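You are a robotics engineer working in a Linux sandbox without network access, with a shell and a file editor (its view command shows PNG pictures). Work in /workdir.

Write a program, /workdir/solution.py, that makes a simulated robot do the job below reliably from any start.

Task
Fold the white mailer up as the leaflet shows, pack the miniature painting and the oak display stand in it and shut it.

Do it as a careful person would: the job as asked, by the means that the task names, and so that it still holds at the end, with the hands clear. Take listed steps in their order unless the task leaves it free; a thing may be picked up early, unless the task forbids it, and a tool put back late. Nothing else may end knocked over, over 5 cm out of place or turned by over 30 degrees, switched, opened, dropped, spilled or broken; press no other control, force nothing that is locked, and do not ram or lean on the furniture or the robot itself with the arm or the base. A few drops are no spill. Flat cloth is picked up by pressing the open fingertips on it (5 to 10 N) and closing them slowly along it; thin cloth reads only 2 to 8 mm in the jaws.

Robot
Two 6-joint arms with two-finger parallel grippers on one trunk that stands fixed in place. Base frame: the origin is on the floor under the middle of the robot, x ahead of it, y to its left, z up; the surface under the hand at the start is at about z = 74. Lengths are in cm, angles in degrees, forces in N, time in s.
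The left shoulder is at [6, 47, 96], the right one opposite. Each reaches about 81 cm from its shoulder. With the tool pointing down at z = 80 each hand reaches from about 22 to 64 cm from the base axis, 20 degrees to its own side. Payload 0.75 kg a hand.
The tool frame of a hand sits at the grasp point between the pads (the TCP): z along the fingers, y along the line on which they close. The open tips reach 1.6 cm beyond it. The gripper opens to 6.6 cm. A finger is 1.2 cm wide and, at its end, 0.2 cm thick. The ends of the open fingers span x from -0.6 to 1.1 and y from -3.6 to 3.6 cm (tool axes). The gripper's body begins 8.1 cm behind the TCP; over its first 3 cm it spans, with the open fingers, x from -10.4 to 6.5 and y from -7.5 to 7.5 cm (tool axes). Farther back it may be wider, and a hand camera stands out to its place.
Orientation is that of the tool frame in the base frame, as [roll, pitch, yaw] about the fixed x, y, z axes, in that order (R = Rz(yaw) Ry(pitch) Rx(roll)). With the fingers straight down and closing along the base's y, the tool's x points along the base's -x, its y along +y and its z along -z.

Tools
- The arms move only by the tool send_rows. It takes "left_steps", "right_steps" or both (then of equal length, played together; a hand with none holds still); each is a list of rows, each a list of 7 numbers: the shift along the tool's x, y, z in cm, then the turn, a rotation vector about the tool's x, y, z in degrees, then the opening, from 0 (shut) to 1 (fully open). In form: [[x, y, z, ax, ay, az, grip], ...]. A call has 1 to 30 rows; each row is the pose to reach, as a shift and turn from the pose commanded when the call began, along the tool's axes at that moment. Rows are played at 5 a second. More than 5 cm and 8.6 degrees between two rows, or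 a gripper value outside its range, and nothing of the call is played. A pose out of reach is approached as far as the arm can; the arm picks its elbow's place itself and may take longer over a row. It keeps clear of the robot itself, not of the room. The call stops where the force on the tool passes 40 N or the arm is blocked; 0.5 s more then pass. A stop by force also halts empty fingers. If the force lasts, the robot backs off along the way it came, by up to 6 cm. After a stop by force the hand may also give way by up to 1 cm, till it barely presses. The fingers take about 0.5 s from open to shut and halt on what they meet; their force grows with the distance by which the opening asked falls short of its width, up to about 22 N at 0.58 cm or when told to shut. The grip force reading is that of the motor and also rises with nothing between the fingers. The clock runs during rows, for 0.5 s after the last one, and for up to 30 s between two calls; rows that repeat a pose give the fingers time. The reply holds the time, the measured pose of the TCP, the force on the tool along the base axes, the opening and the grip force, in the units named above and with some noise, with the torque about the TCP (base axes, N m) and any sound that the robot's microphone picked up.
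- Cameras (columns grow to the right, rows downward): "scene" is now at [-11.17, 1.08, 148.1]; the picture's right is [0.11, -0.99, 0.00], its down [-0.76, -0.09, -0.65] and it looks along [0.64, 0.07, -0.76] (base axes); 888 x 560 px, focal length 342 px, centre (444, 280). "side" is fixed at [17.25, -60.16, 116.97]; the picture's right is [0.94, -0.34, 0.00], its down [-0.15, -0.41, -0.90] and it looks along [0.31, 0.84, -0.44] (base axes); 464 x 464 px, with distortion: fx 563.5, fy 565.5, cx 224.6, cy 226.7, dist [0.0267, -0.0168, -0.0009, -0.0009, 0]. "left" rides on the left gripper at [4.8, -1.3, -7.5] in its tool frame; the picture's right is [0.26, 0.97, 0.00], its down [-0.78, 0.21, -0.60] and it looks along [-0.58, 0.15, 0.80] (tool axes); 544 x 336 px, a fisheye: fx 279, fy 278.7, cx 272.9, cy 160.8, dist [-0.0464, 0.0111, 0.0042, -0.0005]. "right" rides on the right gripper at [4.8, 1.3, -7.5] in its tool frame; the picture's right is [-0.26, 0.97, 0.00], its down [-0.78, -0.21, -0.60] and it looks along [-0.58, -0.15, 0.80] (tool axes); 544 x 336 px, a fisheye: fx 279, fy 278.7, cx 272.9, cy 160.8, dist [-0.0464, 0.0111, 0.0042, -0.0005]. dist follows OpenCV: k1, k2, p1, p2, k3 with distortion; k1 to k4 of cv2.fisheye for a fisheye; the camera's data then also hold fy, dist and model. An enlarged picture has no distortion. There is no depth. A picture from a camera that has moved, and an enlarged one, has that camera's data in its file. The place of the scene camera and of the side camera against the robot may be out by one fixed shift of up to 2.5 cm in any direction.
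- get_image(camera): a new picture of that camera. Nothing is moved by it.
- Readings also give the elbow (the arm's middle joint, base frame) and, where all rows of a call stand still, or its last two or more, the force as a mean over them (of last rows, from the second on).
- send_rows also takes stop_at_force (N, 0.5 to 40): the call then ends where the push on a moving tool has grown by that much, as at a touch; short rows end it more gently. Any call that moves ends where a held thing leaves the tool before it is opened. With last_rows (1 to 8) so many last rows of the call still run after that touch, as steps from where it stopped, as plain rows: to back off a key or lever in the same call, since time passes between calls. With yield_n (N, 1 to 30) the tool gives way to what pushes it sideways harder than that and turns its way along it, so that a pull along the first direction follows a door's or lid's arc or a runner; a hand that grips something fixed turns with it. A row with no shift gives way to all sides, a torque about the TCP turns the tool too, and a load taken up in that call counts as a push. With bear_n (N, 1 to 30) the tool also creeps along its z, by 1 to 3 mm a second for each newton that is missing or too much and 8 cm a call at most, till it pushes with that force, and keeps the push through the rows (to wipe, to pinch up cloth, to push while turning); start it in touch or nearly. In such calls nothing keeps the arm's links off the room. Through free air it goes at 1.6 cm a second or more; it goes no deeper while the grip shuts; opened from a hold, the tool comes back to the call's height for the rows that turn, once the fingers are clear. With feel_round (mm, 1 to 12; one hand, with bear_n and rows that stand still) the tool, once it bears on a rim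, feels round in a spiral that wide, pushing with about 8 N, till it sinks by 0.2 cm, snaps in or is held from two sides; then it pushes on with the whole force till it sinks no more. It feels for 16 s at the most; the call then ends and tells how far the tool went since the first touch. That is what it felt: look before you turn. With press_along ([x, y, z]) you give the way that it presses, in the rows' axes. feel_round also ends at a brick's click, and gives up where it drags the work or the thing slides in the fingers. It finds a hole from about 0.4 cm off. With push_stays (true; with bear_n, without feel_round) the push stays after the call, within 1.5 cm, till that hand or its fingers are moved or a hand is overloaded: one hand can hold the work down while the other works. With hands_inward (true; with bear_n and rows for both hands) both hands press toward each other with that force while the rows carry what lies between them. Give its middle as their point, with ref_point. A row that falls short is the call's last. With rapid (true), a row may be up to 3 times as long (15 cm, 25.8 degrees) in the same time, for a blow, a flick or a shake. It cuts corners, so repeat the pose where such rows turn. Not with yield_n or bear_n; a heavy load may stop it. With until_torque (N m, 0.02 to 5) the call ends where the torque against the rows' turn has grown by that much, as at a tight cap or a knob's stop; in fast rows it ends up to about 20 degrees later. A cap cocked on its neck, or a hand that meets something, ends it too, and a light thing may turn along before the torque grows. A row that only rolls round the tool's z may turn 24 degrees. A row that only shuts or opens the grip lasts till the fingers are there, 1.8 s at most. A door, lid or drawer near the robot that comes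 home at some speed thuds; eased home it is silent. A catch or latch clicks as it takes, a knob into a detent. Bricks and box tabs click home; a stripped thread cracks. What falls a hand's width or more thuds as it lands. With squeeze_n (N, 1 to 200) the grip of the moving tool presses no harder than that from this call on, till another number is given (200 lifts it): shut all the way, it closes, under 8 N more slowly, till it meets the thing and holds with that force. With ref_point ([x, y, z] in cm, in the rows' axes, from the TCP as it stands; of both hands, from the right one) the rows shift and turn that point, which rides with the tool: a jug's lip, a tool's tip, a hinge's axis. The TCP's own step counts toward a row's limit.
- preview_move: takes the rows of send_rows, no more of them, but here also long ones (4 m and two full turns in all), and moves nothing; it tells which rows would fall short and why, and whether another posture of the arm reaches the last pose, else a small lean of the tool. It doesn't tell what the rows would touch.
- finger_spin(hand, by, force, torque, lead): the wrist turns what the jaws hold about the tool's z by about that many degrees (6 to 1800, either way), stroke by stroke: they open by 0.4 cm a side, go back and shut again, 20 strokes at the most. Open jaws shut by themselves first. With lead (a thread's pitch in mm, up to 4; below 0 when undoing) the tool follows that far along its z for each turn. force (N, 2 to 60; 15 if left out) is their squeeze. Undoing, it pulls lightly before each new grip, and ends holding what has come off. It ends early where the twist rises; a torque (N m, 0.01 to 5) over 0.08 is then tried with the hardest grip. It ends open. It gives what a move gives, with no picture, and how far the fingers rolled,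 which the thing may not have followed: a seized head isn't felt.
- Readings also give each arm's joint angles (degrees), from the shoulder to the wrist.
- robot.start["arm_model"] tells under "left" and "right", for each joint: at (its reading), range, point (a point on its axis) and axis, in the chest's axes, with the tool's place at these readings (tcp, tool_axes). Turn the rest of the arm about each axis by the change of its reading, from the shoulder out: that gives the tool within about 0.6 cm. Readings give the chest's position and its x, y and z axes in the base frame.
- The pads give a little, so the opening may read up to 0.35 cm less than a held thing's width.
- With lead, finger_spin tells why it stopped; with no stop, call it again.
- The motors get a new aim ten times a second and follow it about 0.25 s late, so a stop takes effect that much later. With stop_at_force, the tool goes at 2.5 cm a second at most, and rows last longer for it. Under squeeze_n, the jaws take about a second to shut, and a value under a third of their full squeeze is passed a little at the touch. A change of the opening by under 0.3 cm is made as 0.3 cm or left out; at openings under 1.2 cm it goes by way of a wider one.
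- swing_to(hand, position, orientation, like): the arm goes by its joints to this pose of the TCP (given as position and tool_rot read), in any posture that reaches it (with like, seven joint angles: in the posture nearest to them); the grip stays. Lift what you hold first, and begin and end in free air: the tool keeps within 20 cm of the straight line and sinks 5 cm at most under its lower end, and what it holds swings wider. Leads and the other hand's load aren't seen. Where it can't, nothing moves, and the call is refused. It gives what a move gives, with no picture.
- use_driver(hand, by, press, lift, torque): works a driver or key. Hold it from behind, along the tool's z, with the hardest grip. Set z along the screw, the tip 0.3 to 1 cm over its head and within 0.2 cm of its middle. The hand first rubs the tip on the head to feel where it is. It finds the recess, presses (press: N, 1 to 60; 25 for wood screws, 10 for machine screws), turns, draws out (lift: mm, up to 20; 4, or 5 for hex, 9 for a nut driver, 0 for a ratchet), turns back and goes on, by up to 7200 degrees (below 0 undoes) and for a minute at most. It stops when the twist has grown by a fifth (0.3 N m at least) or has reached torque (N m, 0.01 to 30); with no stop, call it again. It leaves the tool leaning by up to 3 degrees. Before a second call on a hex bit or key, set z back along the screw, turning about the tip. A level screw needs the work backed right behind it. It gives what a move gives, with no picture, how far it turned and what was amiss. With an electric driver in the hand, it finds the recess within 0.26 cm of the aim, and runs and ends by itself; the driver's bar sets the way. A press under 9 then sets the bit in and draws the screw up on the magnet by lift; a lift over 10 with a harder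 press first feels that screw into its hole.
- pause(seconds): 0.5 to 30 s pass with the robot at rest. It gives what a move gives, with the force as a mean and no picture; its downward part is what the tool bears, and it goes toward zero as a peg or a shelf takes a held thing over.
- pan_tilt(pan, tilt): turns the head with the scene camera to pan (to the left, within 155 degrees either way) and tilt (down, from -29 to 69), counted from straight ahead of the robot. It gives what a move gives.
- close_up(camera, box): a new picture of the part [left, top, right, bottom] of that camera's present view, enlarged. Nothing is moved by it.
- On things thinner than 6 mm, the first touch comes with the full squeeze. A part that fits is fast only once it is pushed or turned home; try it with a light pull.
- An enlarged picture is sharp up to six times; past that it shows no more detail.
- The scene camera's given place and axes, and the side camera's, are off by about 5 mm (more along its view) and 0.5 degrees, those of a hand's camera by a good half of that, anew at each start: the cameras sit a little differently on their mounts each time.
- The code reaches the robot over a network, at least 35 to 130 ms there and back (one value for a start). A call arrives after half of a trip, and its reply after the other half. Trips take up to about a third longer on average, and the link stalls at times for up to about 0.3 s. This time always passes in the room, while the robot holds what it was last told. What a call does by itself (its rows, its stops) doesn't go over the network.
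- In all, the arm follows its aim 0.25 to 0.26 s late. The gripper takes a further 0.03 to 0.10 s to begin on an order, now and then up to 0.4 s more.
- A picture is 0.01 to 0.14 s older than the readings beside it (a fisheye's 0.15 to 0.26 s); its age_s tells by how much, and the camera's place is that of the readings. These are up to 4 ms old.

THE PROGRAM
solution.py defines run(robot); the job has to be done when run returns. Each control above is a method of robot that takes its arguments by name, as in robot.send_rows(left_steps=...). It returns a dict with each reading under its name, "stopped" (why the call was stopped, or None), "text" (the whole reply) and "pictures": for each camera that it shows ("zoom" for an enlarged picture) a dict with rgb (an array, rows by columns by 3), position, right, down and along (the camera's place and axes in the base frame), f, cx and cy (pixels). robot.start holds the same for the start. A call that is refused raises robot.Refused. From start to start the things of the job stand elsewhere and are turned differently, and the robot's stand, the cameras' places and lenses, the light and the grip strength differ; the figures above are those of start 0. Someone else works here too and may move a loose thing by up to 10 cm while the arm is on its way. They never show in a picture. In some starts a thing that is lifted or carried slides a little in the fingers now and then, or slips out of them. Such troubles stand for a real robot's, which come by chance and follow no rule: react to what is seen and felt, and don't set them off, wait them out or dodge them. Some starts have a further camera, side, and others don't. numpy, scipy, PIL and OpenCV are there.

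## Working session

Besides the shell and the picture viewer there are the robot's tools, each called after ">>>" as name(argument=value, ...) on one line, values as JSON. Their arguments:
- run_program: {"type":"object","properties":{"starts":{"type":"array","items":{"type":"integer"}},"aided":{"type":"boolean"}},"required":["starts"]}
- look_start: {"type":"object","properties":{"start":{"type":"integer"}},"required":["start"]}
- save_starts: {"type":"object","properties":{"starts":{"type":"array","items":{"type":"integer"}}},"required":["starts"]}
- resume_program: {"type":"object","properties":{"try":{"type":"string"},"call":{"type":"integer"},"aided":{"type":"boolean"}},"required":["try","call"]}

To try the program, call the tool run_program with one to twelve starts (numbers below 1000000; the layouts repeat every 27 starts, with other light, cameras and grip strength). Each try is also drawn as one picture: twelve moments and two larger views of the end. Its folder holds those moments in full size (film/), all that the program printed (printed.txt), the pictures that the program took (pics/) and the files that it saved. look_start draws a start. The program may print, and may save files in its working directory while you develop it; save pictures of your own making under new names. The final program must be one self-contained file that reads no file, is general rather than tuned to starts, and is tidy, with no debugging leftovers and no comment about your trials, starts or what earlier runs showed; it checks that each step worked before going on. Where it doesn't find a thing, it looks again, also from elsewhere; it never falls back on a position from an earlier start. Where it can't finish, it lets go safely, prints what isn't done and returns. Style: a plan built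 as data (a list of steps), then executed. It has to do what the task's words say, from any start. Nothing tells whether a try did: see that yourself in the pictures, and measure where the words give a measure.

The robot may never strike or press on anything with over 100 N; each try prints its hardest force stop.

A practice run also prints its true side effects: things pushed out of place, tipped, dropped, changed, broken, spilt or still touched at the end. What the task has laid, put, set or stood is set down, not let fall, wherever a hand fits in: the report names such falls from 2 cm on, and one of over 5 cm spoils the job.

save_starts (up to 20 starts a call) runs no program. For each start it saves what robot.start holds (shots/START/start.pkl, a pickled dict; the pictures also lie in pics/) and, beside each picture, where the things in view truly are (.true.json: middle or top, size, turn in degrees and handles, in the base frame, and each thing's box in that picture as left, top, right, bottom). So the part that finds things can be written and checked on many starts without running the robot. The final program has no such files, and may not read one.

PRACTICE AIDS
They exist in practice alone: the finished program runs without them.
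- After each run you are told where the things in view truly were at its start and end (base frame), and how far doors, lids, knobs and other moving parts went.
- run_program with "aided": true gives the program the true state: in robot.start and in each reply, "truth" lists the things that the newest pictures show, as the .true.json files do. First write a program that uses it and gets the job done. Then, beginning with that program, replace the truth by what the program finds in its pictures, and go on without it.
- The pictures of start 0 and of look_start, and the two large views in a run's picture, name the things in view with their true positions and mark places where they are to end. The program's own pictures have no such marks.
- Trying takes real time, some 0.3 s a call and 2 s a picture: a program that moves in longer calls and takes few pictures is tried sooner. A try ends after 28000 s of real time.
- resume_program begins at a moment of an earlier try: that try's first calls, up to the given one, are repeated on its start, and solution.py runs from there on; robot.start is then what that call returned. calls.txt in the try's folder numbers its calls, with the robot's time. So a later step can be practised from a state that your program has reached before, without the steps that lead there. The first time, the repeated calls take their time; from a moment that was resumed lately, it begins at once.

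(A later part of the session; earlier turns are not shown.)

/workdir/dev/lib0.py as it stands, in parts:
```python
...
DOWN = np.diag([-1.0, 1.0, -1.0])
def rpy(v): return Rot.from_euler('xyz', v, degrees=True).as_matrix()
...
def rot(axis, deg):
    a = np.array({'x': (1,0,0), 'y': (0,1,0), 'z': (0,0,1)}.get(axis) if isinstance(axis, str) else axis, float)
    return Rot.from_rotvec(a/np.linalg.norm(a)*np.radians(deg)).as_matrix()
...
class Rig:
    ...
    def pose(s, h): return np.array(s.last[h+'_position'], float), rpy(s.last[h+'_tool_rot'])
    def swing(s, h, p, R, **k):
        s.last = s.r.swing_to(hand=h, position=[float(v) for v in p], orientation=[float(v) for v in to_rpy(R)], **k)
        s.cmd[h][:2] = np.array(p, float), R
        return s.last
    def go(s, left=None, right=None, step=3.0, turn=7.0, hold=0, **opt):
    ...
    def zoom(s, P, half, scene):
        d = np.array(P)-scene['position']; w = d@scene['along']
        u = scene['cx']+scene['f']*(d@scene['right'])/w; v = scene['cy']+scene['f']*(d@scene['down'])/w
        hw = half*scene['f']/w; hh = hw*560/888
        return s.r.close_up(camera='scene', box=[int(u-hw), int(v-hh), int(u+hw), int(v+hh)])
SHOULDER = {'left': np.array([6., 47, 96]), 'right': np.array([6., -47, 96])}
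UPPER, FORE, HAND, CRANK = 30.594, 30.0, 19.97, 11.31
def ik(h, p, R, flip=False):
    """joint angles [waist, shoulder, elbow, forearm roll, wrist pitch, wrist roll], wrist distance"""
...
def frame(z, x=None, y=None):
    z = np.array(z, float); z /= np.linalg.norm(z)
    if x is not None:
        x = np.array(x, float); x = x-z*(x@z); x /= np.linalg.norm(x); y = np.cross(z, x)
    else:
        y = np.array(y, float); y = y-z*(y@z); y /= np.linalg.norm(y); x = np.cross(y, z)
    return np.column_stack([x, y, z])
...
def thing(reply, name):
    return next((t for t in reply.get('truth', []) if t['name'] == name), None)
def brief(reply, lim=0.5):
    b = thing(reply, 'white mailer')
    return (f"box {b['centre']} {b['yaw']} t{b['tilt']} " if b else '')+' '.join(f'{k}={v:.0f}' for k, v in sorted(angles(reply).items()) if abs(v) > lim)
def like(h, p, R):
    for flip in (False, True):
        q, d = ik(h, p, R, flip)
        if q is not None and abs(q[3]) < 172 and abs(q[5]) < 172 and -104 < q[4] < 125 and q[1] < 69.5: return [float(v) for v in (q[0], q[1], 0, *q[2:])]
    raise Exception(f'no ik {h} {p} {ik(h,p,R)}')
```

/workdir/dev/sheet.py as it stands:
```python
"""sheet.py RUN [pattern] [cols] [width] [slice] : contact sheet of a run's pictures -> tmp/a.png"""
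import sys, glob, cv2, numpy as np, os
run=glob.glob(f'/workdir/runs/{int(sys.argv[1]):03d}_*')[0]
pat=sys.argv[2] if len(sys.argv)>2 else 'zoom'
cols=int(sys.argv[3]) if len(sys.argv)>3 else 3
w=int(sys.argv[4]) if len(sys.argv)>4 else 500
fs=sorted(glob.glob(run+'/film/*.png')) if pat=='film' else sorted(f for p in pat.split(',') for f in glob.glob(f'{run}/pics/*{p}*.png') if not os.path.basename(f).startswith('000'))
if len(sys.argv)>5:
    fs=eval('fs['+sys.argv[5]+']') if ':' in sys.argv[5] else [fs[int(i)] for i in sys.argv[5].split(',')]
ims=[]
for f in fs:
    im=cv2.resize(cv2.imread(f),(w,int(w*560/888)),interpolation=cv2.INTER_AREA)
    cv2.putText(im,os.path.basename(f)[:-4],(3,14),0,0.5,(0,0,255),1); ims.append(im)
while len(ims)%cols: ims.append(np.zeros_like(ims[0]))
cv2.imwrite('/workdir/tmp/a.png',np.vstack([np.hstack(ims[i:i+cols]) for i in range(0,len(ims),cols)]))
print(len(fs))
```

>>> run_program(starts=[22], aided=true)

```text
start 22: the program ran to its end; ended at 54 s after 55 calls; force stops 0; side effects: mailer is still touched; picture: runs/009_start22/film.png
truly, at the start (base frame, cm): white mailer middle [32.5, 12.2, 74.1], turned -95.0 degrees; miniature painting middle [48.7, 51.2, 74.9], turned -148.0 degrees; white mailer inside top [32.9, 12.2, 74.3], turned -95.0 degrees; oak display stand middle [41.1, -14.8, 74.8], turned -143.0 degrees; white mailer right wall top middle [31.0, -3.3, 74.1], turned to 0.0 degrees (shut 90.0, open 0.0); white mailer right outer wall middle [31.3, 0.0, 74.1], turned to -0.0 degrees (shut 90.0, open 0.0); white mailer right inner wall middle [30.7, -6.5, 74.1], turned to 0.0 degrees (shut 90.0, open 0.0); white mailer right front ear middle [23.0, 1.6, 74.1], turned to -0.0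 degrees (shut 90.0, open 0.0); white mailer right back ear middle [39.8, 0.0, 74.1], turned to 0.0 degrees (shut 90.0, open 0.0); white mailer front wall middle [24.0, 13.0, 74.1], turned to 0.0 degrees (shut 90.0, open 0.0); white mailer back wall middle [41.1, 11.4, 74.1], turned to -0.0 degrees (shut 90.0, open 0.0); white mailer right lid wing middle [48.6, 0.3, 74.1], turned to 0.0 degrees (shut 90.0, open 0.0); white mailer left inner wall middle [34.3, 30.9, 74.1], turned to 0.0 degrees (shut 90.0, open 0.0); white mailer left wall top middle [34.0, 27.7, 74.1], turned to 0.0 degrees (shut 90.0, open 0.0); white mailer lid middle [49.5, 10.6, 74.1], turned to -0.0 degrees (shut 90.0, open 0.0); white mailer left outer wall middle [33.7, 24.5, 74.1], turned to -0.0 degrees (shut 90.0, open 0.0)
truly, at the end (base frame, cm): white mailer middle [33.0, 12.5, 74.1], turned -97.0 degrees; miniature painting middle [48.7, 51.2, 74.9], turned -148.0 degrees; white mailer inside top [33.4, 12.4, 74.3], turned -97.0 degrees; oak display stand middle [41.1, -14.8, 74.8], turned -143.0 degrees; white mailer right outer wall middle [31.5, 0.3, 74.2], turned to 0.1 degrees (shut 90.0, open 0.0); white mailer left inner wall middle [35.3, 31.1, 74.2], turned to -0.3 degrees (shut 90.0, open 0.0); white mailer front wall middle [24.5, 13.5, 74.2], turned to 0.0 degrees (shut 90.0, open 0.0); white mailer left wall top middle [34.9, 27.9, 74.2], turned to -0.4 degrees (shut 90.0, open 0.0); white mailer right front ear middle [23.2, 2.1, 74.2], turned to 0.0 degrees (shut 90.0, open 0.0); white mailer back wall middle [41.6, 11.4, 74.2], turned to 0.0 degrees (shut 90.0, open 0.0); white mailer right wall top middle [31.1, -3.0, 74.2], turned to -0.0 degrees (shut 90.0, open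 0.0); white mailer right back ear middle [40.0, 0.1, 74.2], turned to 0.0 degrees (shut 90.0, open 0.0); white mailer left outer wall middle [34.5, 24.7, 74.2], turned to 0.4 degrees (shut 90.0, open 0.0); white mailer right inner wall middle [30.7, -6.2, 74.2], turned to -0.0 degrees (shut 90.0, open 0.0); white mailer left back ear middle [42.8, 22.9, 74.2], turned to 0.0 degrees (shut 90.0, open 0.0); white mailer left front ear middle [26.0, 24.9, 74.2], turned to 0.0 degrees (shut 90.0, open 0.0)
truly, parts that move: white mailer right wall top turns from 90 (shut) to 0 (open) degrees: 0 at the start, 0 to 0 on the way, -0 at the end; white mailer right outer wall turns from 90 (shut) to 0 (open) degrees: -0 at the start, -0 to 0.1 on the way, 0.1 at the end; white mailer right inner wall turns from 90 (shut) to 0 (open) degrees: 0 at the start, 0 to 0 on the way, -0 at the end; white mailer right front ear turns from 90 (shut) to 0 (open) degrees: -0 at the start, -0 to -0 on the way, 0 at the end; white mailer right back ear turns from 90 (shut) to 0 (open) degrees: 0 at the start, 0 to 0 on the way, 0 at the end; white mailer front wall turns from 90 (shut) to 0 (open) degrees: 0 at the start, 0 to 0 on the way, 0 at the end; white mailer back wall turns from 90 (shut) to 0 (open) degrees: -0 at the start, -0 to -0 on the way, 0 at the end; white mailer right lid wing turns from 90 (shut) to 0 (open) degrees: 0 at the start, 0 to 0 on the way, 0 at the end
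30 0.5 down [-22.14  -0.56  -0.  ] [-11.7, 8.8, 20.0]
   push [-21.44  -0.49   0.01] [-7.3, 11.9, 11.2] box [32.8, 12.9, 74.1] -96.0 t0 
   lift [-21.44  -0.52   0.39] [1.7, 11.4, -10.5] box [32.8, 12.9, 74.1] -96.0 t0 Lout=2
   lift [-21.23  -0.4    1.78] [-1.8, 21.2, -5.9] box [32.8, 12.9, 74.1] -96.0 t0 Lin=10 Ltop=8
   off box [32.8, 12.9, 74.1] -96.0 t0 
40 0.5 down [-22.06  -0.35   0.04] [-8.0, 4.7, 16.8]
   push [-21.25  -0.18   0.04] [-1.2, 8.8, 8.0] box [32.8, 12.9, 74.1] -96.0 t0 
   lift [-21.24  -0.23   0.48] [7.6, 8.2, -9.9] box [32.8, 12.9, 74.1] -96.0 t0 Lin=1 Lout=1 Ltop=1
   lift [-19.79  -0.41   1.97] [9.7, -1.4, -9.2] box [32.9, 12.8, 74.1] -96.0 t0 
   off box [32.9, 12.8, 74.1] -96.0 t0 
50 0.5 down [-21.98  -0.51   0.11] [-11.8, 5.2, 18.7]
   push [-21.6   -0.14   0.11] [-1.8, 9.0, 0.4] box [32.9, 12.9, 74.1] -96.0 t0 
   lift [-21.18  -0.14   0.58] [10.0, 9.2, -11.5] box [32.9, 12.9, 74.1] -96.0 t0 Lin=1 Lout=1 Ltop=1
   lift [-20.82   0.16   2.08] [9.8, 18.7, -5.8] box [33.0, 12.8, 74.1] -97.0 t0 Lin=10 Ltop=8
   off box [33.0, 12.8, 74.1] -96.0 t0 
40 0.9 down [-22.12  -0.24   0.04] [-3.4, 5.2, 15.2]
   push [-21.25  -0.17   0.04] [-0.5, 16.5, 12.6] box [33.0, 12.8, 74.1] -96.0 t0 
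   lift [-21.22  -0.17   0.46] [9.5, 14.2, -10.1] box [33.0, 12.8, 74.1] -96.0 t0 Lout=2
   lift [-19.29  -0.41   1.95] [10.8, -2.1, -9.2] box [33.0, 12.6, 74.1] -97.0 t0 
   off box [33.0, 12.6, 74.1] -97.0 t0 
55 0.9 down [-21.96  -0.52   0.13] [-15.1, 3.4, 17.8]
   push [-21.08   0.24   0.17] [5.9, 12.2, 6.5] box [33.0, 12.6, 74.1] -97.0 t0 
   lift [-21.05   0.24   0.63] [12.9, 13.3, -9.6] box [33.0, 12.6, 74.1] -97.0 t0 Lin=2 Lout=1 Ltop=2
   lift [-20.62   0.47   2.2 ] [11.7, 23.3, -3.2] box [33.1, 12.5, 74.1] -98.0 t0 Lin=11 Ltop=8
   off box [33.0, 12.5, 74.1] -97.0 t0
```

```bash
cd /workdir; python3 dev/sheet.py 9 zoom 3 560 0,1,2,6,7,8
```

```text
6
```

View /workdir/tmp/a.png

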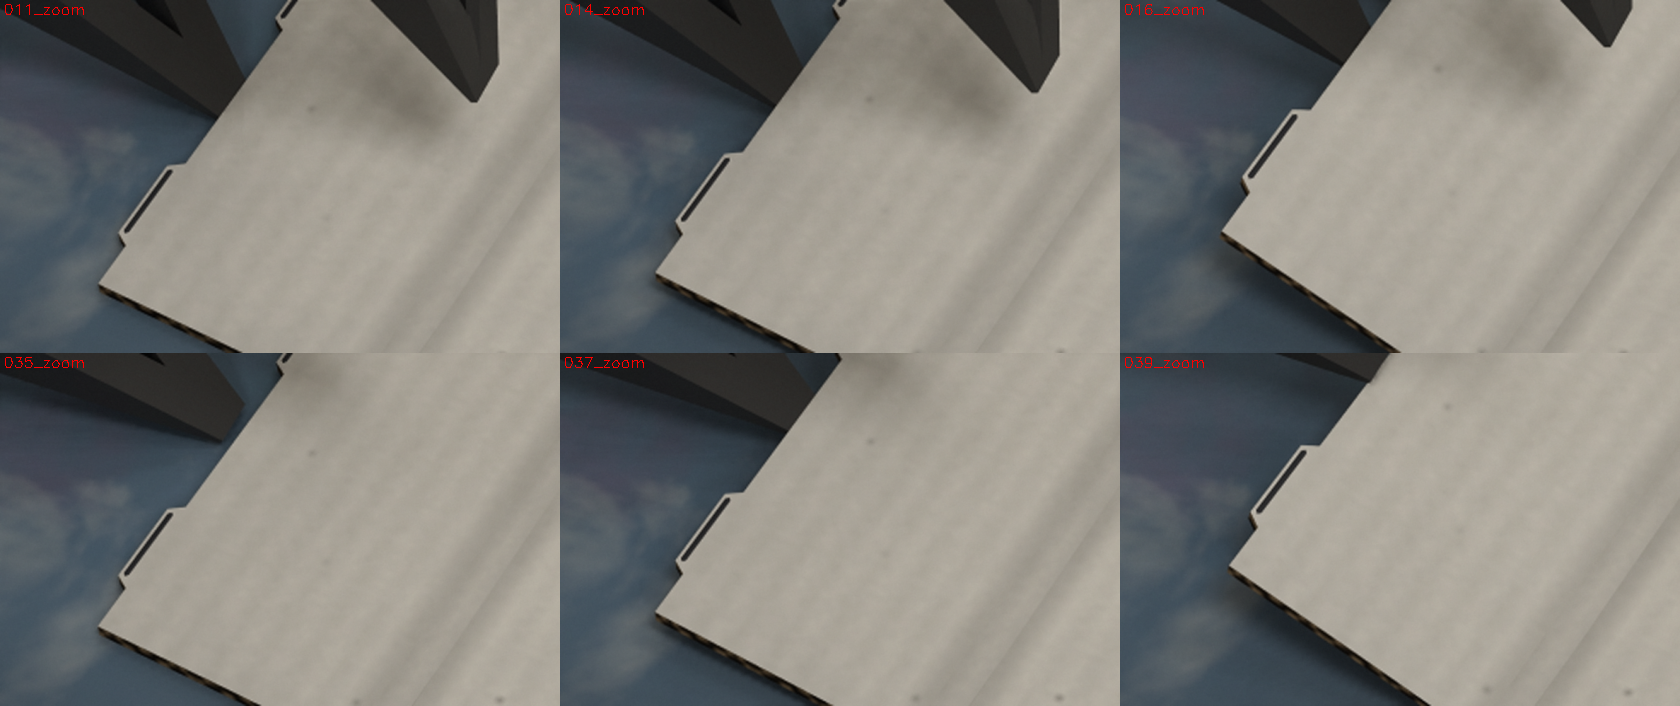

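```bash
cd /workdir; python3 - <<'E'
import pickle, numpy as np, cv2
np.set_printoptions(precision=1, suppress=True)
def bp(p,u,v,z):
    d=p['along']+p['right']*(u-p['cx'])/p['f']+p['down']*(v-p['cy'])/p['f']
    return p['position']+d*(z-p['position'][2])/d[2]
p=pickle.load(open('shots/0/start.pkl','rb'))['pictures']['scene']
for z in (83.3,): print([bp(p,u,v,z) for u,v in ((170,356),(400,379),(633,403),(830,424))])
print('table',[bp(p,u,v,74) for u,v in ((590,220),(633,400),(300,203),(195,357))], 'leaflet',[bp(p,u,v,74) for u,v in ((370,247),(508,258))])
print('counter',[bp(p,u,v,91) for u,v in ((612,175),(680,365))])
ims=[cv2.imread(f'shots/{s}/pics/000_side.png') for s in (5,6,17,23)]
print([i.shape for i in ims])
cv2.imwrite('tmp/a.png',np.hstack([cv2.resize((255*(i/255.)**0.7).astype('u1'),(460,int(460*i.shape[0]/i.shape[1])))[:340] if i.shape[0]/i.shape[1]>0.74 else cv2.resize(i,(460,340)) for i in ims]))
E
```

```text
[array([16.6, 61.9, 83.3]), array([17. , 13.1, 83.3]), array([ 17.2, -31.9,  83.3]), array([ 17.2, -66.8,  83.3])]
table [array([ 83.3, -37.4,  74. ]), array([ 21.9, -36.8,  74. ]), array([81.3, 62.5, 74. ]), array([21. , 64.5, 74. ])] leaflet [array([62.4, 32.4, 74. ]), array([ 62.4, -10. ,  74. ])]
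counter [array([ 83.5, -38.4,  91. ]), array([ 21.9, -38.2,  91. ])]
[(464, 464, 3), (464, 464, 3), (464, 464, 3), (464, 464, 3)]
```

View /workdir/tmp/a.png

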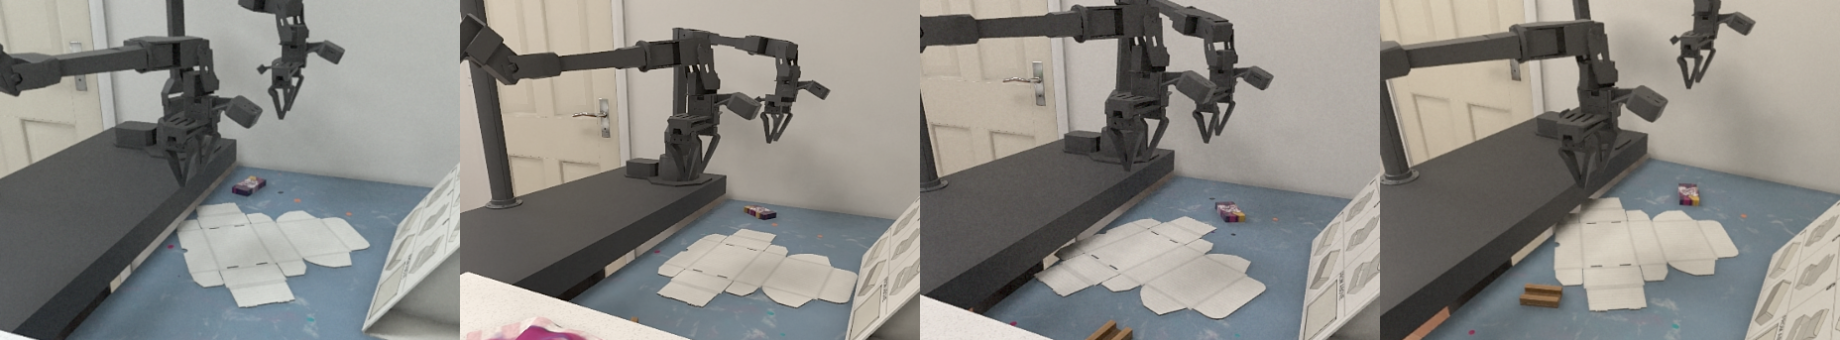

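```bash
cd /workdir
cat > dev/e2.py <<'E'
def run(robot):
    g = Rig(robot); scene = robot.start['pictures']['scene']
    b = thing(robot.start, 'white mailer'); B = rot('z', b['yaw']); C = np.array([*b['centre'][:2], 74.])
    def tcp(tip, R, off=0.): return C+B@np.array(tip, float)-R@np.array([0.25, off, 1.6])
    def tipof(h, off=0.):
        p, R = g.pose(h); return B.T@(p+R@np.array([0.25, off, 1.6])-C)
    Rr = B@frame([-0.5, 0.0, -1], x=[-1, 0, 0])
    p = tcp([7, 1, 6], Rr); g.swing('right', p, Rr, like=like('right', p, Rr))
    g.go(right=[(p, Rr, 0)], hold=2)
    g.go(right=[(tcp([7, 1, 1], Rr), Rr, 0)])
    g.go(right=[(tcp([7, 1, -1.5], Rr), Rr, 0)], step=0.5)
    def RL(deg): return B@frame([0, np.sin(np.radians(deg)), -np.cos(np.radians(deg))], x=[1, 0, 0])
    Rl = RL(15); off = 3.4*(1 if Rl[2, 1] < 0 else -1)
    p = tcp([-5, -13, 5], Rl, off)
    g.swing('left', p, Rl, like=like('left', p, Rl)); robot.get_image(camera='scene')
    b = thing(g.last, 'white mailer'); B = rot('z', b['yaw']); C = np.array([*b['centre'][:2], 74.])
    g.go(left=[(tcp([-5, -12.3, 1], Rl, off), Rl, 1)], hold=1)
    g.go(left=[(tcp([-5, -12.3, -0.1], Rl, off), Rl, 1)], step=0.3); print('down', tipof('left', off), g.last['left_contact_force'])
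    g.go(left=[(tcp([-5, -10.7, 0.2], Rl, off), Rl, 1)], step=0.3); print('push', tipof('left', off), g.last['left_contact_force'], brief(g.last))
    def arc(phi, r, deg):
        R = RL(deg); a = np.radians(phi)
        return (tcp([-5, -5.65-r*np.cos(a), 0.15+r*np.sin(a)+0.3], R, off), R, 1)
    def rep(tag):
        t = tipof('left', off); print(tag, t, 'r %.2f phi %.0f' % (np.hypot(t[1]+5.65, t[2]-.15), np.degrees(np.arctan2(t[2]-.15, -t[1]-5.65))), g.last['left_contact_force'], brief(g.last))
    for a in ((10, 5.1, 15), (20, 5.1, 22), (30, 5.0, 30), (40, 4.8, 35), (50, 4.6, 35)):
        g.go(left=[arc(*a)], step=0.7); rep(a); g.zoom(C+B@[-5, -9, 2], 8, scene)
    for top in (60, 90, 110, 130, 150):
        g.go(left=[arc(p, 4.6, 35) for p in range(50, top+1, 10)], step=1); rep(top)
        g.go(left=[arc(p, 4.6, 35) for p in range(top, 19, -10)], step=1); rep('back')
    g.zoom(C+B@[-5, -9, 2], 16, scene)
    for i in range(3):
        print(brief(robot.pause(seconds=5)))
E
cat dev/lib0.py dev/e2.py > solution.py
```

```text
(no output)
```

>>> run_program(starts=[4], aided=true)

```text
start 4: the program ran to its end; ended at 64 s after 33 calls; force stops 1, the hardest at 40 N; side effects: mailer is still touched; picture: runs/010_start4/film.png
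truly, at the start (base frame, cm): white mailer middle [36.2, 12.9, 74.1], turned -126.0 degrees; miniature painting middle [35.5, 42.6, 74.9], turned -35.0 degrees; white mailer inside top [36.5, 12.7, 74.3], turned -126.0 degrees; oak display stand middle [43.8, -13.6, 74.8], turned -30.0 degrees; white mailer right wall top middle [27.1, 0.2, 74.1], turned to 0.0 degrees (shut 90.0, open 0.0); white mailer right outer wall middle [29.0, 2.9, 74.1], turned to -0.0 degrees (shut 90.0, open 0.0); white mailer right inner wall middle [25.2, -2.4, 74.1], turned to 0.0 degrees (shut 90.0, open 0.0); white mailer right back ear middle [36.4, -1.4, 74.1], turned to 0.0 degrees (shut 90.0, open 0.0); white mailer right front ear middle [22.6, 8.5, 74.1], turned to -0.0 degrees (shut 90.0, open 0.0); white mailer right lid wing middle [44.1, -5.5, 74.1], turned to 0.0 degrees (shut 90.0, open 0.0); white mailer back wall middle [43.2, 7.9, 74.1], turned to -0.0 degrees (shut 90.0, open 0.0); white mailer front wall middle [29.2, 17.9, 74.1], turned to 0.0 degrees (shut 90.0, open 0.0); white mailer lid middle [50.1, 3.0, 74.1], turned to -0.0 degrees (shut 90.0, open 0.0); white mailer left front ear middle [36.0, 27.2, 74.1], turned to -0.0 degrees (shut 90.0, open 0.0); white mailer left inner wall middle [47.2, 28.2, 74.1], turned to 0.0 degrees (shut 90.0, open 0.0); white mailer left wall top middle [45.3, 25.6, 74.1], turned to 0.0 degrees (shut 90.0, open 0.0)
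truly, at the end (base frame, cm): white mailer middle [36.6, 13.7, 74.1], turned -126.0 degrees; miniature painting middle [35.5, 42.6, 74.9], turned -35.0 degrees; white mailer inside top [36.9, 13.4, 74.3], turned -126.0 degrees; oak display stand middle [43.8, -13.6, 74.8], turned -30.0 degrees; white mailer right outer wall middle [29.4, 3.7, 74.2], turned to 0.0 degrees (shut 90.0, open 0.0); white mailer right wall top middle [27.5, 1.0, 74.2], turned to -0.0 degrees (shut 90.0, open 0.0); white mailer front wall middle [29.7, 18.7, 74.2], turned to 0.0 degrees (shut 90.0, open 0.0); white mailer left front ear middle [36.5, 27.9, 74.2], turned to 0.0 degrees (shut 90.0, open 0.0); white mailer right back ear middle [36.8, -0.6, 74.2], turned to 0.0 degrees (shut 90.0, open 0.0); white mailer right front ear middle [23.0, 9.3, 74.2], turned to 0.0 degrees (shut 90.0, open 0.0); white mailer right inner wall middle [25.6, -1.6, 74.2], turned to -0.0 degrees (shut 90.0, open 0.0); white mailer back wall middle [43.6, 8.6, 74.1], turned to -0.0 degrees (shut 90.0, open 0.0); white mailer left outer wall middle [43.8, 23.6, 74.2], turned to 0.0 degrees (shut 90.0, open 0.0); white mailer left wall top middle [45.7, 26.3, 74.2], turned to -0.0 degrees (shut 90.0, open 0.0); white mailer left inner wall middle [47.6, 28.9, 74.2], turned to -0.0 degrees (shut 90.0, open 0.0); white mailer right lid wing middle [44.4, -4.8, 74.2], turned to 0.0 degrees (shut 90.0, open 0.0)
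truly, parts that move: white mailer right wall top turns from 90 (shut) to 0 (open) degrees: 0 at the start, 0 to 0 on the way, -0 at the end; white mailer right outer wall turns from 90 (shut) to 0 (open) degrees: -0 at the start, -0 to -0 on the way, 0 at the end; white mailer right inner wall turns from 90 (shut) to 0 (open) degrees: 0 at the start, 0 to 0 on the way, -0 at the end; white mailer right back ear turns from 90 (shut) to 0 (open) degrees: 0 at the start, 0 to 0 on the way, 0 at the end; white mailer right front ear turns from 90 (shut) to 0 (open) degrees: -0 at the start, -0 to -0 on the way, 0 at the end; white mailer right lid wing turns from 90 (shut) to 0 (open) degrees: 0 at the start, 0 to 0 on the way, 0 at the end; white mailer back wall turns from 90 (shut) to 0 (open) degrees: -0 at the start, -0 to -0 on the way, -0 at the end; white mailer front wall turns from 90 (shut) to 0 (open) degrees: 0 at the start, 0 to 0 on the way, 0 at the end
down [ -5.02 -12.57   0.04] [-4.7, 2.5, 15.5]
STOP stopped in row 6 (left hand): the force on the tool passed its limit at 40 N (the readings are from after the stop); the commanded pose is now the measured one
push [ -5.06 -12.55   0.04] [4.2, -5.0, 6.3] box [36.6, 13.6, 74.1] -126.0 t0 
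(10, 5.1, 15) [ -4.9  -11.29   0.52] r 5.65 phi 4 [-2.8, 2.5, -9.0] box [36.6, 13.7, 74.1] -126.0 t0 
(20, 5.1, 22) [ -5.06 -10.55   1.58] r 5.10 phi 16 [9.2, -7.2, -7.9] box [36.6, 13.7, 74.1] -126.0 t0 
  ! left hand out of reach, approached as far as the arm can: row 2 (row 2: the arm can't take that pose from this posture; short by 0.4 cm and 3.0 degrees)
(30, 5.0, 30) [ -4.99 -10.11   2.13] r 4.88 phi 24 [9.8, -6.4, -7.2] box [36.6, 13.7, 74.1] -126.0 t0 
  ! left hand out of reach, approached as far as the arm can: row 2 (row 2: joint 6 at its end (1 is at the shoulder); short by 0.4 cm and 4.0 degrees)
(40, 4.8, 35) [-5.03 -9.91  2.49] r 4.86 phi 29 [7.8, -8.5, -7.0] box [36.6, 13.7, 74.1] -126.0 t0 
(50, 4.6, 35) [-4.98 -9.67  2.64] r 4.73 phi 32 [0.0, 0.7, -1.9] box [36.6, 13.7, 74.1] -126.0 t0 
60 [-5.01 -8.98  3.07] r 4.43 phi 41 [0.4, 0.9, -4.4] box [36.6, 13.7, 74.1] -126.0 t0 
  ! left hand out of reach, approached as far as the arm can: row 4 (row 4: joint 6 at its end (1 is at the shoulder); short by 0.7 cm and 0.0 degrees)
back [-5.21 -9.81  2.55] r 4.81 phi 30 [7.2, -6.2, -5.3] box [36.6, 13.7, 74.1] -126.0 t0 
90 [-4.89 -5.36  5.45] r 5.31 phi 93 [-9.1, 7.1, 2.1] box [36.6, 13.7, 74.1] -126.0 t0 
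back [-5.09 -9.5   3.13] r 4.87 phi 38 [2.5, -3.7, -0.6] box [36.6, 13.7, 74.1] -126.0 t0 
110 [-4.88 -3.78  5.06] r 5.25 phi 111 [-7.9, 6.2, 2.1] box [36.6, 13.7, 74.1] -126.0 t0 
back [-5.11 -9.35  3.13] r 4.76 phi 39 [2.1, -2.5, -0.3] box [36.6, 13.7, 74.1] -126.0 t0 
130 [-4.79 -2.68  4.27] r 5.07 phi 126 [-8.6, 6.4, 4.2] box [36.6, 13.7, 74.1] -126.0 t0 
back [-5.04 -9.42  3.23] r 4.87 phi 39 [2.7, -1.6, -0.5] box [36.6, 13.7, 74.1] -126.0 t0 
150 [-4.96 -1.65  2.77] r 4.78 phi 147 [-7.7, 6.5, 6.4] box [36.6, 13.7, 74.1] -126.0 t0 
back [-4.93 -9.56  3.18] r 4.95 phi 38 [3.0, -3.4, -0.5] box [36.6, 13.7, 74.1] -126.0 t0 
box [36.6, 13.7, 74.1] -126.0 t0 
box [36.6, 13.7, 74.1] -126.0 t0 
box [36.6, 13.7, 74.1] -126.0 t0
```

```bash
cd /workdir; cat > dev/e3.py <<'E'
def run(robot):
    g = Rig(robot); rng = np.random.default_rng(1); log = []
    def rec(tag, r=None):
        r = r or g.last
        log.append((tag, {h: list(g.cmd[h]) for h in g.cmd}, {k: v for k, v in r.items() if k not in ('pictures', 'truth', 'text')}))
    sg = {'left': 1, 'right': -1}
    base = {h: np.array([34, 16*sg[h], 86.]) for h in sg}
    for h in sg: g.swing(h, base[h], DOWN, like=like(h, base[h], DOWN)); rec('swing')
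    cur = {h: (base[h], DOWN) for h in sg}
    for i in range(90):
        big = i % 6 == 0; tgt = {}
        for h in sg:
            while True:
                if big:
                    p = base[h]+rng.uniform(-1, 1, 3)*[5, 5, 2]; R = rot('x', -sg[h]*rng.uniform(0, 35))@rot('y', rng.uniform(-25, 15))@rot('z', rng.uniform(-30, 30))@DOWN
                else:
                    p = cur[h][0]+rng.normal(size=3)*rng.choice([0.1, 0.3, 0.8]); R = cur[h][1]
                q, d = ik(h, p, R)
                if q is not None and d < 58 and abs(q[3]) < 100: break
            tgt[h] = (p, R, 0)
            cur[h] = (p, R)
        g.go(left=[tgt['left']], right=[tgt['right']], step=2); rec('big' if big else 'small')
        if i % 18 == 5:
            for t in (1, 2, 4, 8): rec(f'pause{t}', robot.pause(seconds=t))
    pickle.dump(log, open('servo.pkl', 'wb'))
E
cat dev/lib0.py dev/e3.py > solution.py
```

```text
(no output)
```

>>> run_program(starts=[4], aided=true)

```text
start 4: the program ran to its end; ended at 184 s after 112 calls; force stops 0; side effects: none; picture: runs/011_start4/film.png
truly, at the start (base frame, cm): white mailer middle [36.2, 12.9, 74.1], turned -126.0 degrees; miniature painting middle [35.5, 42.6, 74.9], turned -35.0 degrees; white mailer inside top [36.5, 12.7, 74.3], turned -126.0 degrees; oak display stand middle [43.8, -13.6, 74.8], turned -30.0 degrees; white mailer right wall top middle [27.1, 0.2, 74.1], turned to 0.0 degrees (shut 90.0, open 0.0); white mailer right outer wall middle [29.0, 2.9, 74.1], turned to -0.0 degrees (shut 90.0, open 0.0); white mailer right inner wall middle [25.2, -2.4, 74.1], turned to 0.0 degrees (shut 90.0, open 0.0); white mailer right back ear middle [36.4, -1.4, 74.1], turned to 0.0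 degrees (shut 90.0, open 0.0); white mailer right front ear middle [22.6, 8.5, 74.1], turned to -0.0 degrees (shut 90.0, open 0.0); white mailer right lid wing middle [44.1, -5.5, 74.1], turned to 0.0 degrees (shut 90.0, open 0.0); white mailer back wall middle [43.2, 7.9, 74.1], turned to -0.0 degrees (shut 90.0, open 0.0); white mailer front wall middle [29.2, 17.9, 74.1], turned to 0.0 degrees (shut 90.0, open 0.0); white mailer lid middle [50.1, 3.0, 74.1], turned to -0.0 degrees (shut 90.0, open 0.0); white mailer left front ear middle [36.0, 27.2, 74.1], turned to -0.0 degrees (shut 90.0, open 0.0); white mailer left inner wall middle [47.2, 28.2, 74.1], turned to 0.0 degrees (shut 90.0, open 0.0); white mailer left wall top middle [45.3, 25.6, 74.1], turned to 0.0 degrees (shut 90.0, open 0.0)
truly, at the end (base frame, cm): white mailer middle [36.2, 12.9, 74.1], turned -126.0 degrees; miniature painting middle [35.5, 42.6, 74.9], turned -35.0 degrees; white mailer inside top [36.5, 12.7, 74.3], turned -126.0 degrees; oak display stand middle [43.8, -13.6, 74.8], turned -30.0 degrees; white mailer left front ear middle [36.0, 27.2, 74.1], turned to -0.0 degrees (shut 90.0, open 0.0); white mailer front wall middle [29.2, 17.9, 74.1], turned to 0.0 degrees (shut 90.0, open 0.0); white mailer left outer wall middle [43.4, 22.9, 74.1], turned to -0.0 degrees (shut 90.0, open 0.0); white mailer left wall top middle [45.3, 25.6, 74.1], turned to 0.0 degrees (shut 90.0, open 0.0); white mailer right back ear middle [36.4, -1.4, 74.1], turned to 0.0 degrees (shut 90.0, open 0.0); white mailer right inner wall middle [25.2, -2.4, 74.1], turned to 0.0 degrees (shut 90.0, open 0.0); white mailer right wall top middle [27.1, 0.2, 74.1], turned to 0.0 degrees (shut 90.0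, open 0.0); white mailer right lid wing middle [44.1, -5.5, 74.1], turned to 0.0 degrees (shut 90.0, open 0.0); white mailer left inner wall middle [47.2, 28.2, 74.1], turned to 0.0 degrees (shut 90.0, open 0.0); white mailer left back ear middle [49.8, 17.3, 74.1], turned to 0.0 degrees (shut 90.0, open 0.0); white mailer right outer wall middle [29.0, 2.9, 74.1], turned to -0.0 degrees (shut 90.0, open 0.0); white mailer back wall middle [43.2, 7.9, 74.1], turned to -0.0 degrees (shut 90.0, open 0.0)
truly, parts that move: white mailer right wall top turns from 90 (shut) to 0 (open) degrees: 0 at the start, 0 to 0 on the way, 0 at the end; white mailer right outer wall turns from 90 (shut) to 0 (open) degrees: -0 at the start, -0 to -0 on the way, -0 at the end; white mailer right inner wall turns from 90 (shut) to 0 (open) degrees: 0 at the start, 0 to 0 on the way, 0 at the end; white mailer right back ear turns from 90 (shut) to 0 (open) degrees: 0 at the start, 0 to 0 on the way, 0 at the end; white mailer right front ear turns from 90 (shut) to 0 (open) degrees: -0 at the start, -0 to -0 on the way, -0 at the end; white mailer right lid wing turns from 90 (shut) to 0 (open) degrees: 0 at the start, 0 to 0 on the way, 0 at the end; white mailer back wall turns from 90 (shut) to 0 (open) degrees: -0 at the start, -0 to -0 on the way, -0 at the end; white mailer front wall turns from 90 (shut) to 0 (open) degrees: 0 at the start, 0 to 0 on the way, 0 at the end
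```

```bash
cd /workdir; cat > tmp/sv.py <<'E'
exec(open('dev/lib0.py').read())
log=pickle.load(open('runs/011_start4/servo.pkl','rb'))
for h in ('left','right'):
    prev=None; print(h)
    for tag,cmd,r in log[2:22]:
        qc=ik(h,cmd[h][0],cmd[h][1])[0]; qr=np.delete(r[h+'_joint angles'],2)
        print(f'{tag:7s}', 'dq', np.round(qc-prev,1) if prev is not None else '', 'err', np.round(qr-qc,1), 'dp', np.array(r[h+'_position'])-cmd[h][0], r[h+'_contact_force'])
        prev=qc
E
python3 tmp/sv.py
```

```text
left
big     dq  err [ 0.4  1.8 -0.4 -1.   0.2  1. ] dp [-0.48 -0.04 -1.11] [10.0, -6.7, -5.8]
small   dq [ 0.1  0.   0.1  0.4 -0.1 -0.3] err [ 0.3  1.8 -0.3 -0.6  0.2  0.9] dp [-0.39 -0.03 -1.04] [9.6, -6.1, -5.3]
small   dq [ 0.1  0.1  0.2  0.6 -0.1 -0.6] err [ 0.2  1.6 -0.5 -0.7  0.3  1. ] dp [-0.28 -0.01 -0.95] [9.6, -4.7, -4.8]
small   dq [ 0.1 -0.  -0.  -0.1 -0.   0.2] err [ 0.1  1.7 -0.2 -0.5  0.3  0.6] dp [-0.33  0.09 -1.03] [9.4, -5.4, -6.5]
small   dq [-0.9 -0.9  0.8 -0.5  0.5 -0.3] err [ 0.2  1.9 -0.2 -0.  -0.2  0.3] dp [-0.29  0.07 -1.12] [9.3, -8.4, -6.2]
small   dq [ 1.6  1.8 -1.1  2.3 -1.1 -1.1] err [-0.3  0.1  0.6 -0.5  0.3  0.5] dp [-0.44  0.42 -0.4 ] [-6.6, 7.1, 5.5]
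pause1  dq [0. 0. 0. 0. 0. 0.] err [-0.3  0.1  0.5 -0.4  0.2  0.5] dp [-0.4   0.37 -0.38] [-6.8, 6.3, 5.0]
pause2  dq [0. 0. 0. 0. 0. 0.] err [-0.3  0.2  0.5 -0.4  0.2  0.4] dp [-0.34  0.33 -0.33] [-4.9, 5.5, 4.8]
pause4  dq [0. 0. 0. 0. 0. 0.] err [-0.2  0.2  0.3 -0.4  0.2  0.4] dp [-0.29  0.31 -0.33] [-3.0, 4.4, 4.0]
pause8  dq [0. 0. 0. 0. 0. 0.] err [-0.2  0.3  0.2 -0.4  0.1  0.4] dp [-0.25  0.27 -0.34] [-2.6, 2.4, 1.7]
big     dq [  4.4  12.6 -33.7 -43.6  31.8  35. ] err [-0.   0.   1.5  0.3 -1.  -0.3] dp [-0.45  0.38 -0.68] [-9.9, 8.9, 0.6]
small   dq [ 1.1 -1.   1.6  0.2 -1.   0.7] err [-0.1  1.2  0.5  0.1 -0.3 -0.2] dp [-0.31  0.31 -1.14] [8.6, -6.8, -1.1]
small   dq [ 0.1 -1.3  0.7 -0.2  0.4  0.5] err [ 0.   2.1  0.4  0.2 -0.7 -0.2] dp [-0.24  0.27 -1.79] [12.1, -9.7, -6.0]
small   dq [-0.  -0.6  0.8  0.1 -0.2 -0.1] err [ 0.   2.2  0.1  0.1 -0.6 -0.1] dp [-0.18  0.18 -1.71] [11.8, -8.8, -6.2]
small   dq [-0.3 -1.2  1.6  0.2 -0.2 -0.6] err [ 0.3  2.1  0.1 -0.1 -0.4  0.2] dp [-0.38  0.09 -1.6 ] [9.7, -10.4, -4.7]
small   dq [ 0.1 -0.1  0.1 -0.   0.   0.1] err [ 0.2  2.1  0.1 -0.  -0.3  0.1] dp [-0.33  0.16 -1.66] [7.5, -6.6, -5.5]
big     dq [  7.7  -6.   18.7 -10.5 -27.9  44.6] err [-0.5  2.  -0.1  1.6  0.2 -2. ] dp [-0.19  0.42 -1.35] [10.1, -8.0, -6.2]
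small   dq [ 0.1  0.3 -0.1  0.1 -0.2 -0.1] err [-0.4  1.6  0.2  0.7  0.2 -0.8] dp [-0.24  0.5  -1.21] [-0.9, 0.4, -5.4]
small   dq [-0.1 -0.1  0.2  0.1 -0.  -0.2] err [-0.2  1.7  0.   0.1  0.3 -0.3] dp [-0.25  0.42 -1.22] [1.1, -1.6, -4.1]
small   dq [-0.8  0.4  0.6  1.6 -0.8 -2.4] err [-0.   1.3 -0.3 -0.1  0.7 -0. ] dp [-0.3   0.14 -0.82] [6.0, -7.0, -0.7]
right
big     dq  err [ 0.2  0.2  0.9 -0.1 -0.4  0.1] dp [-0.42 -0.24 -0.5 ] [-12.8, -10.1, 0.0]
small   dq [-0.1  0.1  0.3  0.  -0.4 -0.1] err [ 0.2  0.3  0.6 -0.   0.1  0.1] dp [-0.43 -0.21 -0.41] [-10.4, -8.1, 2.5]
small   dq [-1.   0.   1.2 -0.  -1.2 -1.1] err [ 0.1  0.4 -0.5  0.   0.3 -0.1] dp [ 0.03  0.08 -0.04] [1.5, 2.7, 5.6]
small   dq [ 1.7  2.6 -2.5  0.1 -0.2  1.6] err [-0.3  0.2  0.7 -0.   0.2 -0.5] dp [-0.27 -0.6  -0.45] [-10.9, -11.6, 2.9]
small   dq [-0.1 -0.3  0.4 -0.  -0.1 -0.1] err [-0.1  0.5  0.2 -0.   0.2 -0.3] dp [-0.19 -0.34 -0.49] [-1.6, -1.8, 3.1]
small   dq [ 0.1 -0.1  0.2  0.  -0.1  0.1] err [-0.2  0.6  0.1 -0.   0.2 -0.4] dp [-0.07 -0.29 -0.51] [5.3, 4.8, 3.9]
pause1  dq [0. 0. 0. 0. 0. 0.] err [-0.2  0.6  0.1 -0.   0.1 -0.4] dp [-0.1  -0.3  -0.55] [5.4, 3.4, 3.4]
pause2  dq [0. 0. 0. 0. 0. 0.] err [-0.2  0.7  0.2 -0.   0.1 -0.4] dp [-0.14 -0.34 -0.59] [2.8, 2.2, 2.1]
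pause4  dq [0. 0. 0. 0. 0. 0.] err [-0.1  0.7  0.3 -0.   0.1 -0.4] dp [-0.19 -0.33 -0.66] [1.3, 1.3, 1.2]
pause8  dq [0. 0. 0. 0. 0. 0.] err [-0.1  0.7  0.4 -0.  -0.  -0.4] dp [-0.25 -0.35 -0.72] [0.4, 0.0, 1.4]
big     dq [-14.7  -5.9  17.5  37.  -12.1 -63.4] err [ 0.4  2.2 -0.4 -0.7 -0.4  0.7] dp [-0.29 -0.04 -1.56] [12.2, 8.3, -7.2]
small   dq [-0.2 -0.7  1.   0.1 -0.1 -0.5] err [ 0.4  2.2 -0.2 -0.3 -0.3  0.6] dp [-0.42  0.01 -1.52] [13.0, 8.3, -7.2]
small   dq [ 1.1  1.2 -1.5  0.1 -0.3  1.1] err [-0.2  1.   0.9 -0.4  0.  -0. ] dp [-0.63 -0.58 -1.07] [-6.7, -4.9, -2.9]
small   dq [-1.4 -1.   2.   0.3 -0.1 -1.8] err [ 0.2  2.  -0.1 -0.4  0.1  0.4] dp [-0.45 -0.18 -1.33] [13.4, 7.9, -6.0]
small   dq [ 0.2 -0.2  0.1  0.  -0.1  0.2] err [-0.   2.2 -0.1 -0.4 -0.   0.3] dp [-0.34 -0.31 -1.45] [14.7, 6.0, -6.3]
small   dq [-0.2  1.1 -1.7 -0.4  0.6  0.4] err [ 0.2  1.   0.9 -0.1 -0.5 -0. ] dp [-0.67 -0.32 -1.1 ] [-7.4, -3.8, -3.2]
big     dq [  8.1  -4.7  -3.6 -13.2   2.   52.5] err [-0.3  2.4  0.9  0.1 -0.2 -0.7] dp [-0.53 -0.67 -2.08] [-2.0, -2.5, -9.4]
small   dq [-0.1 -0.1  0.1  0.   0.  -0.1] err [-0.2  2.4  0.6 -0.2 -0.1 -0. ] dp [-0.5  -0.54 -1.96] [0.3, 0.4, -8.8]
small   dq [ 0.3  0.2  0.4  0.2 -0.7 -0.1] err [-0.1  2.2  0.  -0.4  0.2  0. ] dp [-0.36 -0.45 -1.62] [6.5, 2.5, -5.6]
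small   dq [ 0.7  1.2 -1.3 -0.  -0.2  0.7] err [-0.1  0.9  0.9 -0.4  0.2 -0. ] dp [-0.55 -0.56 -1.06] [-7.4, -7.1, -2.5]
```

```bash
cd /workdir; cat >> dev/lib0.py <<'E'
def fk(h, q, full=False):
    sg = -1 if h == 'left' else 1
    A = rot('z', sg*q[0]); S = SHOULDER[h]
    E = S+UPPER*(A@rot('y', q[1]+CRANK))[:, 2]
    F = A@rot('y', q[1]+q[2]); W = E+FORE*F[:, 2]
    G = F@rot('z', sg*q[3]); R = G@rot('y', q[4])@rot('z', sg*q[5]); p = W+HAND*R[:, 2]
    if not full: return p, R
    axes = [np.array([0, 0, sg]), A[:, 1], A[:, 1], sg*F[:, 2], G[:, 1], sg*R[:, 2]]
    return p, R, [S, S, E, W, W, W], axes
def jac(h, q, at=None):
    p, R, pts, axes = fk(h, q, True); p = p if at is None else at
    return np.array([np.r_[np.cross(a, p-o), a] for o, a in zip(pts, axes)]).T
def gravity_terms(h, q):
    """levers (cm) of the weights of hand, forearm and upper arm about each joint"""
    p, R, pts, axes = fk(h, q, True); S, _, E, W = pts[:4]
    cs = [W+9*R[:, 2]-1.0*R[:, 0], (E+W)/2, (S+E)/2]; last = [6, 3, 2]
    return np.array([[np.cross(c-pts[j], [0, 0, -1])@axes[j] if j < n else 0 for j in range(6)] for c, n in zip(cs, last)])
E
cat > tmp/sv.py <<'E'
exec(open('dev/lib0.py').read())
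log=pickle.load(open('runs/011_start4/servo.pkl','rb'))
np.set_printoptions(precision=3)
for h in ('left','right'):
    E=[];T=[];G=[];D=[];tags=[];prev=None;P=[]
    for tag,cmd,r in log[2:]:
        qc=ik(h,cmd[h][0],cmd[h][1])[0]; qr=ik(h,r[h+'_position'],rpy(r[h+'_tool_rot']))[0]
        J=jac(h,qr); J[:3]/=100
        E.append(qr-qc); T.append(J.T@np.r_[r[h+'_contact_force'],r[h+'_torque']]); G.append(gravity_terms(h,qr)); D.append(qc-prev if prev is not None else qc*0); prev=qc; tags.append(tag)
        P.append(np.array(r[h+'_position'])-cmd[h][0])
    E,T,G,D,P=map(np.array,(E,T,G,D,P))
    for j in range(6):
        A=np.c_[T[:,j],G[:,0,j],G[:,1,j],G[:,2,j],np.ones(len(E))]
        x=np.linalg.lstsq(A,E[:,j],rcond=None)[0]; res=E[:,j]-A@x
        big=np.abs(D[:,j])>2
        print(h,j,'kp %.1f'%(57.3/x[0]),x[1:],'rms %.2f'%res.std(),'fric',np.round(np.mean(T[big,j]*np.sign(D[big,j])),2),'+-',np.round(np.std(T[big,j]*np.sign(D[big,j])),2), 'res(t)',np.round([res[i:i+14].mean() for i in range(0,len(res),14)],2))
    for i,t in enumerate(tags):
        if t=='pause8': print(np.round(E[i],2),np.round(T[i],2),np.round(P[i],2),np.round(G[i,0],0))
E
python3 tmp/sv.py
```

```text
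left 0 kp 1147.6 [ 0.     0.     0.    -0.002] rms 0.21 fric -0.29 +- 0.79 res(t) [ 0.04 -0.06 -0.17 -0.1   0.21  0.12  0.06 -0.12]
left 1 kp 174.2 [-0.03  -0.19   0.602  2.576] rms 0.69 fric -0.26 +- 1.04 res(t) [-0.08  0.02 -0.41 -0.41  0.16  0.19  0.44  0.1 ]
left 2 kp 456.0 [ 0.019  0.039  0.    -0.589] rms 0.20 fric -3.75 +- 0.53 res(t) [ 0.24 -0.06 -0.04  0.02  0.06 -0.03 -0.1  -0.1 ]
left 3 kp 1106.5 [0.11  0.    0.    0.051] rms 0.37 fric -0.04 +- 0.39 res(t) [-0.03  0.05  0.18 -0.12 -0.03 -0.03 -0.09  0.08]
left 4 kp -1380.4 [ 0.072  0.     0.    -0.048] rms 0.32 fric 1.62 +- 0.9 res(t) [-0.08  0.   -0.13  0.11  0.04 -0.08 -0.05  0.22]
left 5 kp -20.3 [ 0.338  0.     0.    -0.051] rms 0.39 fric 0.04 +- 0.05 res(t) [ 0.1  -0.11 -0.09 -0.01  0.26  0.06 -0.04 -0.2 ]
[-0.16  0.19  0.48  0.12  0.08 -0.07] [ 0.14 -0.15  1.04 -0.19  0.35 -0.05] [-0.25  0.27 -0.34] [ 0. 33. 23. -1. -0.  1.]
[-0.02  0.45  0.6  -0.15 -0.23  0.04] [ 0.12 -0.34  0.87 -0.12  0.72 -0.  ] [-0.25  0.33 -0.65] [ 0. 45. 26. -2.  1.  0.]
[-0.04  0.05  0.29 -0.49  0.21  0.38] [ 0.13 -0.54  0.3  -0.07  0.34 -0.01] [-0.22  0.22 -0.22] [ 0. 34. 24. -2.  0.  1.]
[ 0.19  0.98  0.17 -0.24  0.32  0.4 ] [ 0.16  0.53  0.78 -0.01  0.32 -0.04] [-0.32  0.26 -0.87] [ 0. 39. 26.  1.  4.  0.]
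[ 0.1   1.44  0.06 -0.25  0.09  0.23] [-0.23  0.09 -1.1   0.05 -0.66 -0.  ] [-0.31  0.25 -1.07] [ 0. 41. 24. -2.  0.  0.]
right 0 kp 283.1 [0.    0.    0.    0.009] rms 0.21 fric -0.37 +- 0.47 res(t) [ 0.02 -0.03 -0.17  0.25 -0.    0.   -0.1   0.03]
right 1 kp 208.6 [ 0.013 -0.139  0.207  2.377] rms 0.74 fric -0.19 +- 1.21 res(t) [ 0.25  0.36  0.29 -0.64 -0.15  0.04 -0.09 -0.08]
right 2 kp 474.2 [-0.02   0.009  0.     0.666] rms 0.20 fric -4.26 +- 1.01 res(t) [ 0.1   0.05 -0.01 -0.11 -0.01 -0.01  0.11 -0.13]
right 3 kp 643.4 [0.132 0.    0.    0.048] rms 0.34 fric 0.12 +- 0.33 res(t) [-0.08  0.19  0.32 -0.17 -0.02 -0.24  0.12 -0.15]
right 4 kp -1352.8 [ 0.065  0.     0.    -0.045] rms 0.22 fric 1.41 +- 1.65 res(t) [-0.01  0.1   0.14 -0.06 -0.01  0.05 -0.12 -0.08]
right 5 kp 527.0 [ 0.558  0.     0.    -0.146] rms 0.50 fric 0.01 +- 0.04 res(t) [ 0.02 -0.31 -0.44  0.46 -0.05  0.24 -0.13  0.25]
[-0.11  0.65  0.52 -0.01 -0.11 -0.3 ] [-0.06 -0.55 -0.34 -0.08  0.06 -0.05] [-0.25 -0.35 -0.72] [ 0. 45. 26. -0.  0.  0.]
[-0.13  0.43  0.56  0.49  0.14 -0.56] [ 0.21 -1.15 -0.14  0.05  0.35  0.  ] [-0.34 -0.29 -0.57] [ 0. 39. 24. -1.  1.  1.]
[ 0.39  0.25  0.24 -0.39 -0.21  0.66] [ 0.35 -0.65  0.46 -0.09  0.54 -0.04] [-0.33 -0.02 -0.3 ] [ 0. 33. 21. -3. -1.  0.]
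[ 0.17  0.4   0.34 -0.34  0.15  0.46] [ 0.3  -0.32  0.83 -0.07  0.54 -0.01] [-0.31 -0.17 -0.51] [ 0. 41. 28. -2.  3.  0.]
[-0.22  1.3   0.43  0.41  0.09 -0.62] [ 0.1   0.92 -0.21 -0.02 -0.33 -0.05] [-0.32 -0.51 -1.16] [ 0. 39. 24. -1.  3.  0.]
```

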